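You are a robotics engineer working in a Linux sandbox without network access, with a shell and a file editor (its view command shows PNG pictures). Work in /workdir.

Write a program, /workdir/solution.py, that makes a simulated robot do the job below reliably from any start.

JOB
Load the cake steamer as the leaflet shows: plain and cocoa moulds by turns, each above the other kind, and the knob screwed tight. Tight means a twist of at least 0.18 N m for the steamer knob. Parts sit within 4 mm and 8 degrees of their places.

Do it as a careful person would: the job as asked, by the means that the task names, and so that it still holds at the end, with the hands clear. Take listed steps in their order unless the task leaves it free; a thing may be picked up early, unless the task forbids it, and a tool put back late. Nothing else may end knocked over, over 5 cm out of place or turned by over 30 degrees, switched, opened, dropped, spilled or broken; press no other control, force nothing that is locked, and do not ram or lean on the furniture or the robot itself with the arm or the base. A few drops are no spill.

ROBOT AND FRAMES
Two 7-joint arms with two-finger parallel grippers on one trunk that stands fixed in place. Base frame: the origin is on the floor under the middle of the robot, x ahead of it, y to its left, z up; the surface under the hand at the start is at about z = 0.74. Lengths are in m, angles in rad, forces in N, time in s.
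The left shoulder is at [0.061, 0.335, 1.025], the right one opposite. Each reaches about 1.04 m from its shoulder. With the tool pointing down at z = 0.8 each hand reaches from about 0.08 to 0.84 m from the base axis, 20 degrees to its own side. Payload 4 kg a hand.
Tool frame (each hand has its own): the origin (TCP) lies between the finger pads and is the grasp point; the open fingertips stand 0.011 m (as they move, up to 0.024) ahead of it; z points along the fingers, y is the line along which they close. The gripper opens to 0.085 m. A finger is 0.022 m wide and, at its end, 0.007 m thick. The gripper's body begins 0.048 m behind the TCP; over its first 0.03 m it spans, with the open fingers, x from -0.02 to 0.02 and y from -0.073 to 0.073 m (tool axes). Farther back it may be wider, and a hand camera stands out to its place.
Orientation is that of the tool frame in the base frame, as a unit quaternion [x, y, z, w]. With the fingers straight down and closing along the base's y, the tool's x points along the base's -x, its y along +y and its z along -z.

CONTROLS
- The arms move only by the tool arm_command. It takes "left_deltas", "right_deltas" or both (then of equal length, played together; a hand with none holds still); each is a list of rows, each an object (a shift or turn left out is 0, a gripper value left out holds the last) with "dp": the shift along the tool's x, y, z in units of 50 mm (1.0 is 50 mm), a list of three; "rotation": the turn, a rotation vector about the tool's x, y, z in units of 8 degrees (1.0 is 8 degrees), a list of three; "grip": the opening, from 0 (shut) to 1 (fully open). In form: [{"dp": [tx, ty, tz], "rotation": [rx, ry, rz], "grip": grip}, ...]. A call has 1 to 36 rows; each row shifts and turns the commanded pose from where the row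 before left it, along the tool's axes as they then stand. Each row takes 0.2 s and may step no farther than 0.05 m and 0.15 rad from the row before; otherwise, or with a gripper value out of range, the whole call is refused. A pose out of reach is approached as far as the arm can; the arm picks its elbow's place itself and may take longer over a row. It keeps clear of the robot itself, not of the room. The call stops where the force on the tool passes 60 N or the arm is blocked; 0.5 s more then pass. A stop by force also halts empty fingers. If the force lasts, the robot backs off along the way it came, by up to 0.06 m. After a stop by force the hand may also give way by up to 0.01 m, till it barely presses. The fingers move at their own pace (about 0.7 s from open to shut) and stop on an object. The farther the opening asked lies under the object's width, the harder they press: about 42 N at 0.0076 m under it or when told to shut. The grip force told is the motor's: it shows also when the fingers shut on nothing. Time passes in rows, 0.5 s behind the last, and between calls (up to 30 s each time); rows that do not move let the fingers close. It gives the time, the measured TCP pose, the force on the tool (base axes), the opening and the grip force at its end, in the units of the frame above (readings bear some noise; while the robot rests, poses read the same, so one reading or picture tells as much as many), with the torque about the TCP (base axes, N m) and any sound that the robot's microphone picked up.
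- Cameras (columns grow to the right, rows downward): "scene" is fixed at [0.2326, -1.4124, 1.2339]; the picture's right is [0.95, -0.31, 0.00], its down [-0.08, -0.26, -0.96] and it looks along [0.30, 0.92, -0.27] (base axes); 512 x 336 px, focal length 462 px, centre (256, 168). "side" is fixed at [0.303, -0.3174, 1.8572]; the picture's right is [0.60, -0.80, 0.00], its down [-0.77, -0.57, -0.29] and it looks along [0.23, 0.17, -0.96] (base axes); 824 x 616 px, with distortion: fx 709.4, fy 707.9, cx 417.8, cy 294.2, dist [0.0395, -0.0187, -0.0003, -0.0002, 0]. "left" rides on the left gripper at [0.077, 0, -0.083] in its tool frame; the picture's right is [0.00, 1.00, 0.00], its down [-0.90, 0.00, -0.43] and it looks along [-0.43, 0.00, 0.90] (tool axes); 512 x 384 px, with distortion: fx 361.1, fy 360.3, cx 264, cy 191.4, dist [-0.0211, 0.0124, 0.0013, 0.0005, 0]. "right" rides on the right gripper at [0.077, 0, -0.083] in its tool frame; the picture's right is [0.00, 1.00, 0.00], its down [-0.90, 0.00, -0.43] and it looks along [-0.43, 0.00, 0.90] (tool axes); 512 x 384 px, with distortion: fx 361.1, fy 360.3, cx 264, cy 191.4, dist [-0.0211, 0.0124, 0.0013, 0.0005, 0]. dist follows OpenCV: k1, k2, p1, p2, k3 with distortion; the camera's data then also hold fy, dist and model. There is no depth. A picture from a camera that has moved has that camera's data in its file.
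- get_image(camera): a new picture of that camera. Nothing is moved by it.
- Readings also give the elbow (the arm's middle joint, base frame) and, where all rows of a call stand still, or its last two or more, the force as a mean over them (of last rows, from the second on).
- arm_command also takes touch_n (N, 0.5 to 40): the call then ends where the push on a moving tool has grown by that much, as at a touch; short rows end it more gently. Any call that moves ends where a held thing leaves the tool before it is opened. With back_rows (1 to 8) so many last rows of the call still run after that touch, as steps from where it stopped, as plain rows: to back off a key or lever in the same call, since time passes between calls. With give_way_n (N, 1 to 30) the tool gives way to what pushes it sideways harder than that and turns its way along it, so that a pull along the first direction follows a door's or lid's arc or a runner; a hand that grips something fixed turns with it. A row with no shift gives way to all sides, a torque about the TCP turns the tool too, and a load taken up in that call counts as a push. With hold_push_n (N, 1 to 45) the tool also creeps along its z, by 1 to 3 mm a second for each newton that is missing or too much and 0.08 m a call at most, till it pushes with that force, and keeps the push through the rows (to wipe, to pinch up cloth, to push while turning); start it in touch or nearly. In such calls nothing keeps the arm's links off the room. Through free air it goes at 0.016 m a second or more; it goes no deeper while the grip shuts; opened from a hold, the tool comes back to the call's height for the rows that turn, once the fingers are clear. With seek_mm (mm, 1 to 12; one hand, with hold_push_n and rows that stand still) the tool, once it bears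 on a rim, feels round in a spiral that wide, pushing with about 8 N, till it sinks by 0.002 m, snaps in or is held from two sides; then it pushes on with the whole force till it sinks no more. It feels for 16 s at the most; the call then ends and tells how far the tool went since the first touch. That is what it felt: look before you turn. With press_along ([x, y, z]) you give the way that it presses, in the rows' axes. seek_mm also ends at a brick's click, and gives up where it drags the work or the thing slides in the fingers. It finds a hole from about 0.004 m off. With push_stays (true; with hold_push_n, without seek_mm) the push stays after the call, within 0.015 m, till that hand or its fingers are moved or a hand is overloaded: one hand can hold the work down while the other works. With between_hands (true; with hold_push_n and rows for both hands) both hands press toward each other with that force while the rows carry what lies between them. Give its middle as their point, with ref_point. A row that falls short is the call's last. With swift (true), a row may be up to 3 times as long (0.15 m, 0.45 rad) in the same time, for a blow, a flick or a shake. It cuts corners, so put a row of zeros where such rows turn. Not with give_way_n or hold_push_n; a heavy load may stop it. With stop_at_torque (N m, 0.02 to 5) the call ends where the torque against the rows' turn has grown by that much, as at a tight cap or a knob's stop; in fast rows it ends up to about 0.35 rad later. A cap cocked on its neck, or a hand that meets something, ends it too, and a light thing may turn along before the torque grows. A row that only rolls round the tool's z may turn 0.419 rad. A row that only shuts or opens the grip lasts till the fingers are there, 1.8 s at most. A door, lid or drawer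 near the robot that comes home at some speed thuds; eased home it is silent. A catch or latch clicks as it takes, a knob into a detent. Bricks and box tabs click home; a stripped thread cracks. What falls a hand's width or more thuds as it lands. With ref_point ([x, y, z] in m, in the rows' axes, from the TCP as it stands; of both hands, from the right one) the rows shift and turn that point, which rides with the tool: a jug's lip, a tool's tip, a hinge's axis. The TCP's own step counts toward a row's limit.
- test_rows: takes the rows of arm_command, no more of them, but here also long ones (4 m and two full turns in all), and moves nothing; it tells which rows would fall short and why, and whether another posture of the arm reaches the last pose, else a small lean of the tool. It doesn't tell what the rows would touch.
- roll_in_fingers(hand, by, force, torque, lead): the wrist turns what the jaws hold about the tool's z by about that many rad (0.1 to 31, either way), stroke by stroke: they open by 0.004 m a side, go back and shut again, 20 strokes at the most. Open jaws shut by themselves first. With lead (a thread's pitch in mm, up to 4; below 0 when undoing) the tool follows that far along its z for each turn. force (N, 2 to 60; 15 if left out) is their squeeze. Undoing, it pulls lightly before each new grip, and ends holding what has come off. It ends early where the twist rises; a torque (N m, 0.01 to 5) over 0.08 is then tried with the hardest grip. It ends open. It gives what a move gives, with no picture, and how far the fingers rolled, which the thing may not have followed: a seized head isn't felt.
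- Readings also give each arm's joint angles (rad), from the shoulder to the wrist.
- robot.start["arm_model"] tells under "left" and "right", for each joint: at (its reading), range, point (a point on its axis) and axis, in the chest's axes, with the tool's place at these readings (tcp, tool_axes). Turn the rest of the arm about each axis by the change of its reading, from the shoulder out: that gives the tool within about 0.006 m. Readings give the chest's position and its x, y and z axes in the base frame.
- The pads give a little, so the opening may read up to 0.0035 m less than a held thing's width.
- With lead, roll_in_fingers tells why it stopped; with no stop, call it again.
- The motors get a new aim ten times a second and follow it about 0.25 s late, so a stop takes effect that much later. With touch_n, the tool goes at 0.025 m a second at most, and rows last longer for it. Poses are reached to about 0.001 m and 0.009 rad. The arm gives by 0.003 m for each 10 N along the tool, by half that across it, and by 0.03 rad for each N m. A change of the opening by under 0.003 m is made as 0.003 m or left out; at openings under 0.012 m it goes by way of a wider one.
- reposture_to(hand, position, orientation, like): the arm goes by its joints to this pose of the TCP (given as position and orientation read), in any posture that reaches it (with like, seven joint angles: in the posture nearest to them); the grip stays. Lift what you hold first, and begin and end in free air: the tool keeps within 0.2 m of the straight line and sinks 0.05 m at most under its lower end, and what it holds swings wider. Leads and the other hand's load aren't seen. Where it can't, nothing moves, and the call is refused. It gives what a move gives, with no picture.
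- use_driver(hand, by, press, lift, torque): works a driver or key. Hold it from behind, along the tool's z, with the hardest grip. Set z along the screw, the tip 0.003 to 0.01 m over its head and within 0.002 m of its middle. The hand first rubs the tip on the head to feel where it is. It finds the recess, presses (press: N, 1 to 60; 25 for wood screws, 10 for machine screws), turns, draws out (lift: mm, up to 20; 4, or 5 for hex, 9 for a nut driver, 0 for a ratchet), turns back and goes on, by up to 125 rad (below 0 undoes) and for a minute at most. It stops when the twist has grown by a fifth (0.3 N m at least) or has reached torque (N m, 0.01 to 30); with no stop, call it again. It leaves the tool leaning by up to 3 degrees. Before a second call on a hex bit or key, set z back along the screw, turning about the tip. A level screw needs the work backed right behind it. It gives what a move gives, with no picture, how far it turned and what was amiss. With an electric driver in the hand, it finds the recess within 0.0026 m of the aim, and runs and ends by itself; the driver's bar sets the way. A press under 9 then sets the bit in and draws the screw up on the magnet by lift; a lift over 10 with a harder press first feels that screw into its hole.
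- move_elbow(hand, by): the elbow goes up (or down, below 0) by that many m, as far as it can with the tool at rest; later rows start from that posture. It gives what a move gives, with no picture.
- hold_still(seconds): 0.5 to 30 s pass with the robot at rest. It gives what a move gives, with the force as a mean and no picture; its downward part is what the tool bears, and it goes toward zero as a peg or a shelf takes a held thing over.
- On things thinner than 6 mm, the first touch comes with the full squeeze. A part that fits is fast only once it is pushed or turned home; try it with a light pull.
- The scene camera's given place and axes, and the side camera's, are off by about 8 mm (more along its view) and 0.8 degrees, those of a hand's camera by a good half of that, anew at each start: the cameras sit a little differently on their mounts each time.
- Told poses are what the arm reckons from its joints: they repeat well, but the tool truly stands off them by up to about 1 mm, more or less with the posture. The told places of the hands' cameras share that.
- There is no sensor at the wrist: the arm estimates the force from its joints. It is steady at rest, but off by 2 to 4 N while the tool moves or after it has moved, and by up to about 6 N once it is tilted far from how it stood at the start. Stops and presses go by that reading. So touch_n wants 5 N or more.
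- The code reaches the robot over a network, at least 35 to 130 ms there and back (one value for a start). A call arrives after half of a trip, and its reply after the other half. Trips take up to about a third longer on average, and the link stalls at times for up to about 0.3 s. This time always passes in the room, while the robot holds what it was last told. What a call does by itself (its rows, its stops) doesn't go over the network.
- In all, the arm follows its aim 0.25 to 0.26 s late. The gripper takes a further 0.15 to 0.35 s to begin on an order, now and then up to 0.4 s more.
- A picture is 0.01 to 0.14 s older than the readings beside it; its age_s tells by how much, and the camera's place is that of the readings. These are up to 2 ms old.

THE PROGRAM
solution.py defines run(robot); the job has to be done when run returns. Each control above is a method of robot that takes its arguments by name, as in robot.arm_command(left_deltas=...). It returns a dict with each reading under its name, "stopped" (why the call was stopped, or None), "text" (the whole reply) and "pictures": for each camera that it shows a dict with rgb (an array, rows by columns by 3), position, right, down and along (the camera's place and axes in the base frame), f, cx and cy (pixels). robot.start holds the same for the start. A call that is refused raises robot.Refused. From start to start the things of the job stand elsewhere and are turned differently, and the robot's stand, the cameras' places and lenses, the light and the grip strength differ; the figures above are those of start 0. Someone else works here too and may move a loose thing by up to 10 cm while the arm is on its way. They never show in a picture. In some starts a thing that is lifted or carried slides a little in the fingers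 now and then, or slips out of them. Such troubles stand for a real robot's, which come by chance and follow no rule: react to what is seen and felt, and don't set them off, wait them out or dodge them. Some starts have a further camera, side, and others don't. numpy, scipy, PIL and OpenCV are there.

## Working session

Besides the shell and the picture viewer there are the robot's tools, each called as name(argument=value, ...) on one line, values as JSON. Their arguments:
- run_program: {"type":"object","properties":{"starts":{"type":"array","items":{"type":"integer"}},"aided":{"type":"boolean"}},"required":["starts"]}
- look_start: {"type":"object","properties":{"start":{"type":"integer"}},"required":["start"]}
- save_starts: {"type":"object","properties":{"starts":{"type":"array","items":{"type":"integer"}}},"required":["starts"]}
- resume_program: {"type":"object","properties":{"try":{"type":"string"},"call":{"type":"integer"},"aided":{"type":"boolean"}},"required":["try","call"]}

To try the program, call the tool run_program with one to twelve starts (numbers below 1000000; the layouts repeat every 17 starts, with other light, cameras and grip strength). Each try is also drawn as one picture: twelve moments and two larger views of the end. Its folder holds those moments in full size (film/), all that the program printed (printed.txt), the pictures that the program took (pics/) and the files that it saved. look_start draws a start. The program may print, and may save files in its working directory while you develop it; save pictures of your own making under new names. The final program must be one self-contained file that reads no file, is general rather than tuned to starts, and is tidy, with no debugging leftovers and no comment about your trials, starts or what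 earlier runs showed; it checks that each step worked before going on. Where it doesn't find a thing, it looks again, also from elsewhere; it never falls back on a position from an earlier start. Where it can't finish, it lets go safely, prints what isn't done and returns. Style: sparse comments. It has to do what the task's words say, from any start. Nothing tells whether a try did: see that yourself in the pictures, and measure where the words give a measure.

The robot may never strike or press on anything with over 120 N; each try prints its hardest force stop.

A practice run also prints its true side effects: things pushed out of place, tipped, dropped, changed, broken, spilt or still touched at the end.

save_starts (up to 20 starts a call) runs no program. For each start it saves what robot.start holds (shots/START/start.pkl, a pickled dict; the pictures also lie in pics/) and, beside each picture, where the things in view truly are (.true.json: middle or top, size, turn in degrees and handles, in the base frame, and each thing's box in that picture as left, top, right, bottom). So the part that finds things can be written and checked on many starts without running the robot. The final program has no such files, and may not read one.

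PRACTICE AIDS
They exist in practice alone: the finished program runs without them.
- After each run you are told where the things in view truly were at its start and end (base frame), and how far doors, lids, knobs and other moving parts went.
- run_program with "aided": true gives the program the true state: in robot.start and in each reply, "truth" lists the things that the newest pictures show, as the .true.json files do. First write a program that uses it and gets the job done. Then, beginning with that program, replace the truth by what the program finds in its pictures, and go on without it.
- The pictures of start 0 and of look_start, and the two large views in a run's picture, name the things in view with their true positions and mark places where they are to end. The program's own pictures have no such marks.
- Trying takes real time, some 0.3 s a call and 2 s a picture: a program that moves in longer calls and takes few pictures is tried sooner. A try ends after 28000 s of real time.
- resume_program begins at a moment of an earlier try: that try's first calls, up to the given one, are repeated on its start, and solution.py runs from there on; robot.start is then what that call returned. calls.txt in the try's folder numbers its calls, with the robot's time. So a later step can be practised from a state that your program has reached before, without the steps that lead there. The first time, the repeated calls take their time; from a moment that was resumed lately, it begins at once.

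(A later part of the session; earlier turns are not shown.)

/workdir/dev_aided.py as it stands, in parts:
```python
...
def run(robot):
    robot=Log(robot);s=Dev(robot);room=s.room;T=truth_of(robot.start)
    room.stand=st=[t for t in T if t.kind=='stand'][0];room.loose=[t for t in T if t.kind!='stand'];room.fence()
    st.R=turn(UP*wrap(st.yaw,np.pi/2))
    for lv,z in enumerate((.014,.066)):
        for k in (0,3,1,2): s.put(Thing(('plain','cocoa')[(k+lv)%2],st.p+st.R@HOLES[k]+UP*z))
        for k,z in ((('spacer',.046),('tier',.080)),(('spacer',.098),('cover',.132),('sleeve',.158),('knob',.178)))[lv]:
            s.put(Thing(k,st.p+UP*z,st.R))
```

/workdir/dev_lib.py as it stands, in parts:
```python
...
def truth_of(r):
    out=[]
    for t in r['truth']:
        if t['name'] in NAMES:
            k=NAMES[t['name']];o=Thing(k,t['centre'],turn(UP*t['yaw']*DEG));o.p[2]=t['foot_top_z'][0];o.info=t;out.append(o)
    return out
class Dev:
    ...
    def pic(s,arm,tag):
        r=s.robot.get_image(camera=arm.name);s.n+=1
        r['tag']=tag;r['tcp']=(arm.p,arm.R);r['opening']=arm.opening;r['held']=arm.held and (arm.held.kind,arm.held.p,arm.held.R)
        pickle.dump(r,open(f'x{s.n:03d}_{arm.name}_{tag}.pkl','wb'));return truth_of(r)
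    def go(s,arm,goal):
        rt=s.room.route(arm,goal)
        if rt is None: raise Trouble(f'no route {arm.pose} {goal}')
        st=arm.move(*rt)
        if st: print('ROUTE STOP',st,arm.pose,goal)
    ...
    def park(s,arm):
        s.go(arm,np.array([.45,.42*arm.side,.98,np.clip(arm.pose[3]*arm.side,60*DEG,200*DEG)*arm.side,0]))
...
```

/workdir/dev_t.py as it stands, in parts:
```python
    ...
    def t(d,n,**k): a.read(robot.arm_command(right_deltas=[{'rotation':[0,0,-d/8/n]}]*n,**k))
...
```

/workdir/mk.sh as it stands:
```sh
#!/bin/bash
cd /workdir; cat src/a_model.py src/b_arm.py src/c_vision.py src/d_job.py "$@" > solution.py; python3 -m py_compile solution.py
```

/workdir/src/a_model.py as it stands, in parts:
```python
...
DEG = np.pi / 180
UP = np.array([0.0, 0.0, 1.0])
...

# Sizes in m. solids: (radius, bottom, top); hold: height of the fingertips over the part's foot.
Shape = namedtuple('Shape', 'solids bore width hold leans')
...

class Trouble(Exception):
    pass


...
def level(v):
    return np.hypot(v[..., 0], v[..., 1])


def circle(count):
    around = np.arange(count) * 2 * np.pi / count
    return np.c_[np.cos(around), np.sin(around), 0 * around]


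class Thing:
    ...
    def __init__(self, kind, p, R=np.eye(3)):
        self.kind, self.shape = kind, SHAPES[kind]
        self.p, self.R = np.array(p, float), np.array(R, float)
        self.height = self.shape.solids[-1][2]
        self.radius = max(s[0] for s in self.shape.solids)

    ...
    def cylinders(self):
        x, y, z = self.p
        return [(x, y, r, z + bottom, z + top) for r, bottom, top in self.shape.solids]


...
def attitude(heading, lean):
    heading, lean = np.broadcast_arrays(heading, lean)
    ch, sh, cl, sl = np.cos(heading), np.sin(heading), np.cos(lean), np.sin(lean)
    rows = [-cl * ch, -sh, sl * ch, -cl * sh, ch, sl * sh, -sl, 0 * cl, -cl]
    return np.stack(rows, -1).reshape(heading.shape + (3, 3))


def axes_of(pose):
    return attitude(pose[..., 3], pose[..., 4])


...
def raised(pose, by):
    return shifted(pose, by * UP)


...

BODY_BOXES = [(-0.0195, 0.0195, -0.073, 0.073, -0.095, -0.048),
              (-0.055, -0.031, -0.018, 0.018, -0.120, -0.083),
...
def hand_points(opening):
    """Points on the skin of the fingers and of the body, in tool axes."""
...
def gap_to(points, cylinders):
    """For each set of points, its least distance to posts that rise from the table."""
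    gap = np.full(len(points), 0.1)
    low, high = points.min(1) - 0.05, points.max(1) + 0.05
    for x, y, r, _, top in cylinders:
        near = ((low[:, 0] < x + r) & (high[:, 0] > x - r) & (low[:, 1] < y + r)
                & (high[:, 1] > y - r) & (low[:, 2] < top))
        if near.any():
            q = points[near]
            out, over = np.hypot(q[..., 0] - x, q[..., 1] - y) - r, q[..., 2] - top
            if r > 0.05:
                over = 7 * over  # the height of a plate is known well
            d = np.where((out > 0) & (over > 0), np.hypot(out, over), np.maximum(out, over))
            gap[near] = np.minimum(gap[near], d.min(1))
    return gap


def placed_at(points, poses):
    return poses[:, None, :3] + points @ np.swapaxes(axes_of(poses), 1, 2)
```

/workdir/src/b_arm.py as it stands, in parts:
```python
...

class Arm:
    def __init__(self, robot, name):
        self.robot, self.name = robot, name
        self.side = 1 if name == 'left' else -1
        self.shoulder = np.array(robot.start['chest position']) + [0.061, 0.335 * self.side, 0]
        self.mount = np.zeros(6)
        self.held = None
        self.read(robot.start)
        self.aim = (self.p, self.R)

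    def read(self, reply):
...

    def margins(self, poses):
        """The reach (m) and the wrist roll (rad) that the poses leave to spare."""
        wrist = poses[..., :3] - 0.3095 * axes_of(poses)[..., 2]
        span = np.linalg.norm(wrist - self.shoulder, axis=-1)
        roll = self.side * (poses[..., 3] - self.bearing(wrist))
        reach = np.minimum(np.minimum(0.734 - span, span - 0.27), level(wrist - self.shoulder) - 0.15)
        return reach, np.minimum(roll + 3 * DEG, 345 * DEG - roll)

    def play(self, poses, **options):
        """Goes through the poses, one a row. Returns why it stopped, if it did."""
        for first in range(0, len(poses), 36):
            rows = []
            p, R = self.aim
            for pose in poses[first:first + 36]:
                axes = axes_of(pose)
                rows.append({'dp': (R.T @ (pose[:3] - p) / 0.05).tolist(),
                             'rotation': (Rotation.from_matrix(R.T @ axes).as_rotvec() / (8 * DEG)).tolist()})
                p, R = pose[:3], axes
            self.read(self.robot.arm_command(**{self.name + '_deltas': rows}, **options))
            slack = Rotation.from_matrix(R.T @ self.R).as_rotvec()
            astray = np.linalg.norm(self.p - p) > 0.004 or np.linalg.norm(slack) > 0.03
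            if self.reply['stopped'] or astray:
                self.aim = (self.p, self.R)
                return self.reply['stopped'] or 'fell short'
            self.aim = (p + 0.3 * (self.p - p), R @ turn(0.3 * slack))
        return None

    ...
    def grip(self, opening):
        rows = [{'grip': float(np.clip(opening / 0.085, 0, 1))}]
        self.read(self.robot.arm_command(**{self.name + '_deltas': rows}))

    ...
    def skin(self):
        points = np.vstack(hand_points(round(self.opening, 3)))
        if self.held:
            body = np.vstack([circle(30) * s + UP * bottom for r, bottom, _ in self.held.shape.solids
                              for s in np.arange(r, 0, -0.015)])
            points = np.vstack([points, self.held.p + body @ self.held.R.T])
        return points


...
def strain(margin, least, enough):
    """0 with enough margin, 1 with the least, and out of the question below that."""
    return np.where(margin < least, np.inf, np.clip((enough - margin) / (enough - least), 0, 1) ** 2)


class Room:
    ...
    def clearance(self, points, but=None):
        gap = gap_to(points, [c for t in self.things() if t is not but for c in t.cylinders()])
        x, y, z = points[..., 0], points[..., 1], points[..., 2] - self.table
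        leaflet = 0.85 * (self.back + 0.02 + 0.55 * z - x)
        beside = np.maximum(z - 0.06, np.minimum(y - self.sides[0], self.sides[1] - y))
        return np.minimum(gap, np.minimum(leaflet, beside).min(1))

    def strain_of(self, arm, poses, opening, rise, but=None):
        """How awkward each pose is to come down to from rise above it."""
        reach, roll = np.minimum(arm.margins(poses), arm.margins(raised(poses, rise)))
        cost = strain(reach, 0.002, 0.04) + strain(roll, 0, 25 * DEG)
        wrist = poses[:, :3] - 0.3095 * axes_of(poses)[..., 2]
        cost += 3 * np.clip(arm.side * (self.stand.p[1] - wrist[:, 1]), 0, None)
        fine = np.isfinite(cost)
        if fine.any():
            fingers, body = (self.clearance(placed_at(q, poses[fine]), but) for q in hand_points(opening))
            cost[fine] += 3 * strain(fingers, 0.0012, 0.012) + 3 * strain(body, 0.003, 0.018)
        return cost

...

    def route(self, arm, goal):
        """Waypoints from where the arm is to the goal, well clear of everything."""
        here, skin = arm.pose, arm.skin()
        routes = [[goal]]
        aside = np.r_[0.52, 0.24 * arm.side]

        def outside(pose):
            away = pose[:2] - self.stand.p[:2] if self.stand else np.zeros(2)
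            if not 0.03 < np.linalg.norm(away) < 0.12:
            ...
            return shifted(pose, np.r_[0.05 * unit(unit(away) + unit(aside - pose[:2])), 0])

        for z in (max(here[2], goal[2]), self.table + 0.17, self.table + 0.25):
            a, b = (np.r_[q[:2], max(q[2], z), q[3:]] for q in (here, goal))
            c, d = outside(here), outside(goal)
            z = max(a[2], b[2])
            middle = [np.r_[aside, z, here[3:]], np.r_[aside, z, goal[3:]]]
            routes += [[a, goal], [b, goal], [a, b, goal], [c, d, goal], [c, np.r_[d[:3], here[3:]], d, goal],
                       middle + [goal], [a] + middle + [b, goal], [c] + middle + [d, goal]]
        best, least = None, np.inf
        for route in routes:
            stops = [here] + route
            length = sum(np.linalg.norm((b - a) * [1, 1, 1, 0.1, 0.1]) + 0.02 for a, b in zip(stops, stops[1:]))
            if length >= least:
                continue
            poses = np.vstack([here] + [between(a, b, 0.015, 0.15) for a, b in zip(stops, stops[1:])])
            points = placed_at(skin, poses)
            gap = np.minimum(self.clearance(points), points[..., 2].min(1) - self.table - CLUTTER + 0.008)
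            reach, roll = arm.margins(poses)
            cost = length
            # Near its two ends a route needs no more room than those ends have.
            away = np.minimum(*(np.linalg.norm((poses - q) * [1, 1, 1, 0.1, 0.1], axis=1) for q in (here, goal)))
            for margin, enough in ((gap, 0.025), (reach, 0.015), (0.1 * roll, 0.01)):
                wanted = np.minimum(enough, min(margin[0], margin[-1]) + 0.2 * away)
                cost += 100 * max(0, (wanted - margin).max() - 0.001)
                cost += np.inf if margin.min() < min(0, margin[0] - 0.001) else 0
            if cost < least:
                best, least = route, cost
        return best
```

```bash
cd /workdir && cp -r src src_v0 && python3 - <<'E'
s=open('src/a_model.py').read()
a=s.index("# Sizes in m.");b=s.index("class Trouble")
s=s[:a]+'''# Sizes in m. A solid is a cylinder with round holes (x, y, radius); a rough one shows no true edge.
Solid = namedtuple('Solid', 'radius bottom top holes rough', defaults=((), False))
# hold: the height of the fingertips over the part's foot; leans: of the hand, in degrees.
Shape = namedtuple('Shape', 'solids width hold leans')
PLATE = 0.0846
HOLES = tuple((0.037 * x, 0.037 * y, 0.0235) for x, y in ((1, 1), (-1, 1), (-1, -1), (1, -1)))
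BORE = ((0, 0, 0.0062),)
ROD_TOP = 0.189
MOULD = Shape((Solid(0.0215, 0, 0.018, rough=True), Solid(0.027, 0.018, 0.033)),
              0.054, 0.021, (-32, -24, -16, 0, 8, 16, 24, 32))
SHAPES = {
    'plain': MOULD,
    'cocoa': MOULD,
    'spacer': Shape((Solid(0.0088, 0, 0.034, BORE),), 0.0176, 0.016, (-34, -28, -20, 0, 20, 30, 38)),
    'tier': Shape((Solid(PLATE, 0, 0.004, HOLES), Solid(0.0104, 0.004, 0.018)), 0.0208, 0.0058, (-32, 35)),
    'cover': Shape((Solid(PLATE, 0, 0.003), Solid(0.0104, 0.010, 0.026, BORE)), 0.0208, 0.012, (-30, -20, 20, 30)),
    'sleeve': Shape((Solid(0.0122, 0, 0.020, BORE),), 0.0244, 0.009, (-30, -20, 0, 10, 20, 30, 38)),
    'knob': Shape((Solid(0.0157, 0, 0.018),), 0.032, 0.009, (-30, -20, -10, 0, 10, 20, 30)),
    'stand': Shape((Solid(PLATE, 0.028, 0.032, HOLES), Solid(0.0104, 0.032, 0.046),
                    Solid(0.0057, 0.046, 0.173, rough=True), Solid(0.0025, 0.173, ROD_TOP)), 0.008, 0.15, ()),
}


'''+s[b:]
s=s.replace("self.height = self.shape.solids[-1][2]\n        self.radius = max(s[0] for s in self.shape.solids)","self.height = self.shape.solids[-1].top\n        self.radius = max(s.radius for s in self.shape.solids)")
s=s.replace("return [(x, y, r, z + bottom, z + top) for r, bottom, top in self.shape.solids]","return [(x, y, s.radius, z + s.top) for s in self.shape.solids]")
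s=s.replace("for x, y, r, _, top in cylinders:","for x, y, r, top in cylinders:")
open('src/a_model.py','w').write(s)

s=open('src/b_arm.py').read()
a=s.index("    def margins");b=s.index("    def play")
s=s[:a]+'''    def margins(self, poses):
        """The reach (m), the wrist's roll and the wrist's bend (rad) that the poses leave to spare."""
        tool = axes_of(poses)[..., 2]
        wrist = poses[..., :3] - 0.3095 * tool
        d, bearing = wrist - self.shoulder, self.bearing(wrist)
        span = np.linalg.norm(d, axis=-1)
        reach = np.minimum(np.minimum(0.734 - span, span - 0.27), level(d) - 0.15)
        roll = self.side * (poses[..., 3] - bearing)
        corner = np.arccos(np.clip((span ** 2 + FOREARM ** 2 - UPPER_ARM ** 2) / (2 * span * FOREARM), -1, 1))
        pitch = np.arctan2(d[..., 2], level(d)) - corner
        outward = tool[..., 0] * np.cos(bearing) + tool[..., 1] * np.sin(bearing)
        # A wrist that comes near straight may flip over.
        least = np.arcsin(np.sin(pitch) * outward - np.cos(pitch) * tool[..., 2])
        most = np.arccos(np.cos(pitch) * outward + np.sin(pitch) * tool[..., 2])
        return reach, np.minimum(roll - 6 * DEG, 350 * DEG - roll), np.minimum(least - 0.28, 1.95 - most)

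'''+s[b:]
s=s.replace("\nclass Arm:","\nUPPER_ARM, FOREARM = 0.4208, 0.3143\n\n\nclass Arm:",1)
s=s.replace('''            body = np.vstack([circle(30) * s + UP * bottom for r, bottom, _ in self.held.shape.solids
                              for s in np.arange(r, 0, -0.015)])''','''            body = np.vstack([circle(30) * r + UP * s.bottom for s in self.held.shape.solids
                              for r in np.arange(s.radius, 0, -0.015)])''')
s=s.replace('''        reach, roll = np.minimum(arm.margins(poses), arm.margins(raised(poses, rise)))
        cost = strain(reach, 0.002, 0.04) + strain(roll, 0, 25 * DEG)
        wrist = poses[:, :3] - 0.3095 * axes_of(poses)[..., 2]
        cost += 3 * np.clip(arm.side * (self.stand.p[1] - wrist[:, 1]), 0, None)
''','''        reach, roll, bend = np.minimum(arm.margins(poses), arm.margins(raised(poses, rise)))
        cost = strain(reach, 0.002, 0.04) + strain(roll, 0, 25 * DEG) + strain(bend, 0, 0.25)
        wrist = poses[:, :3] - 0.3095 * axes_of(poses)[..., 2]
        cost += strain(arm.side * wrist[:, 1], -0.3, -0.1)
''')
s=s.replace("reach, roll = arm.margins(poses)\n            cost = length","reach, roll, bend = arm.margins(poses)\n            cost = length")
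s=s.replace("(0.1 * roll, 0.01)):","(0.1 * roll, 0.01), (0.1 * bend, 0.01)):")
s=s.replace('''                       middle + [goal], [a] + middle + [b, goal], [c] + middle + [d, goal]]
''','''                       middle + [goal], [a] + middle + [b, goal], [c] + middle + [d, goal]]
            if not arm.held:
                upright = [q * [1, 1, 1, 1, 0] for q in middle]
                routes += [upright + [goal], [c] + upright + [goal], [a] + upright + [b, goal]]
''')
s=s.replace('''    def route(self, arm, goal):''','''    def vantage(self, arm, target, distance, lean, roll):
        """A pose from which the hand's camera looks at the target, with about that roll of the wrist."""
        rolls = np.arange(-30, 390, 10) * DEG
        headings = arm.bearing(target) + arm.side * rolls
        tcp = target - attitude(headings, lean) @ (EYE + distance * GAZE)
        poses = np.c_[tcp, headings, np.full(len(rolls), lean)]
        cost = self.strain_of(arm, poses, 0.085, 0) + abs(rolls - roll)
        cost += strain(self.clearance(placed_at(hand_points(0.085)[0], poses)), 0.015, 0.04)
        return poses[np.argmin(cost)] if np.isfinite(cost.min()) else None

    def route(self, arm, goal):''')
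open('src/b_arm.py','w').write(s)
s=open('src/a_model.py').read()
s=s.replace("BODY_BOXES = [","EYE, GAZE = np.array([0.077, 0, -0.083]), np.array([-0.43, 0, 0.903])\nBODY_BOXES = [")
open('src/a_model.py','w').write(s)
for f in('dev_aided.py','dev_plan.py'):
    s=open(f).read();s=s.replace("HOLES[k]","np.r_[HOLES[k][:2],0]");open(f,'w').write(s)
E
cat > dev_collect.py <<'E'

def run(robot):
    s=Dev(robot);room=s.room;T=truth_of(robot.start)
    room.stand=st=[t for t in T if t.kind=='stand'][0]
    for arm in s.arms:
        s.park([a for a in s.arms if a is not arm][0]);arm.grip(.085)
        def look(target,d,lean,roll,tag):
            q=room.vantage(arm,np.array(target),d,lean*DEG,roll*DEG)
            if q is None: print('none',tag,target);return
            s.go(arm,q);s.pic(arm,tag);print(arm.name,tag,np.round(q[:3],2),np.round(q[3:]/DEG),np.round(arm.reply[arm.name+'_joint angles'][4:],1))
        look([.6,-.05,.77],.40,-15,90,'find')
        for roll,lean,d in((25,10,.29),(90,10,.29),(110,-25,.33),(180,-25,.33),(250,-25,.33)): look(st.p+UP*.032,d,lean,roll,'cal')
        for x,dy in((.72,.07),(.72,.2),(.72,.33),(.72,.45),(.5,.45),(.5,.33),(.5,.2),(.5,.07)): look([x,st.p[1]+arm.side*dy,.75],.31,-25,110,'survey')
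E
./mk.sh dev_lib.py dev_collect.py && python3 dev_plan.py 0 1 2>&1 | cut -c1-120
```

```text
== start 0 [ 0.646 -0.144  0.74 ] 4
plain  left   cost 0.22 lean  -32 h    90->   90 gap [21, 22] [13, 15] reach  211   53 t 0.5
cocoa  right  cost 0.28 lean  -32 h   -80->  -80 gap [23, 44] [14, 14] reach  184   75 t 0.5
cocoa  left   cost 0.31 lean  -16 h   180->  180 gap [24, 59] [14, 14] reach  137   84 t 0.6
plain  right  cost 0.48 lean   16 h  -310-> -310 gap [19, 28] [12, 17] reach  209  218 t 0.4
spacer right  cost 1.54 lean   38 h  -280-> -280 gap [15, 38] [6, 13] reach  131  147 t 0.2
tier   right  cost 1.25 lean   35 h  -290-> -286 gap [55, 54] [7, 12] reach   62  163 t 0.0
cocoa  right  cost 0.00 lean    0 h  -280-> -280 gap [64, 100] [19, 18] reach  210   50 t 0.2
plain  right  cost 0.13 lean    0 h   -70->  -70 gap [100, 100] [20, 16] reach  213   66 t 0.2
plain  right  cost 0.07 lean    0 h  -190-> -190 gap [54, 88] [19, 18] reach   71  117 t 0.2
cocoa  right  cost 0.21 lean  -16 h   -90-> -130 gap [100, 100] [12, 20] reach  122  204 t 0.1
spacer right  cost 1.10 lean  -34 h   -80->  -80 gap [100, 43] [6, 15] reach  106   81 t 0.2
cover  right  cost 0.53 lean  -20 h  -100-> -100 gap [76, 41] [7, 31] reach   47  111 t 0.1
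sleeve left   cost 0.28 lean  -30 h   160->  160 gap [18, 22] [9, 52] reach   80   88 t 0.1
knob   right  cost 0.05 lean  -10 h  -130-> -130 gap [24, 32] [12, 100] reach   49  110 t 0.1
== start 1 [ 0.685 -0.036  0.74 ] -5
plain  left   cost 0.59 lean  -32 h    90->   90 gap [32, 41] [7, 20] reach  167   44 t 0.4
cocoa  right  cost 0.25 lean  -32 h   -90->  -90 gap [21, 48] [14, 15] reach  106   65 t 0.4
cocoa  left   cost 0.38 lean  -16 h   170->  170 gap [56, 100] [15, 13] reach  175  127 t 0.4
plain  left   cost 0.51 lean   16 h    50->   40 gap [23, 36] [13, 17] reach  230   32 t 0.4
spacer left   cost 1.65 lean   38 h   280->  280 gap [29, 42] [6, 13] reach   73   87 t 0.2
tier   left   cost 1.76 lean  -32 h   120->  115 gap [51, 27] [7, 8] reach  102  104 t 0.0
cocoa  left   cost 0.60 lean  -32 h    80->   90 gap [53, 48] [7, 40] reach  137   36 t 0.2
plain  right  cost 0.08 lean  -16 h   -90->  -90 gap [35, 38] [15, 24] reach  160   34 t 0.2
plain  right  cost 0.12 lean    0 h  -200-> -200 gap [62, 72] [20, 17] reach  188   30 t 0.1
cocoa  right  cost 0.09 lean  -16 h  -140-> -140 gap [17, 61] [13, 21] reach  152  151 t 0.2
spacer right  cost 1.09 lean  -34 h  -110-> -110 gap [70, 58] [6, 15] reach   93  118 t 0.1
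cover  right  cost 0.52 lean  -20 h  -110-> -110 gap [67, 41] [7, 31] reach   56   68 t 0.0
sleeve left   cost 0.28 lean  -20 h   150->  150 gap [26, 50] [9, 52] reach   51   71 t 0.0
knob NONE
```

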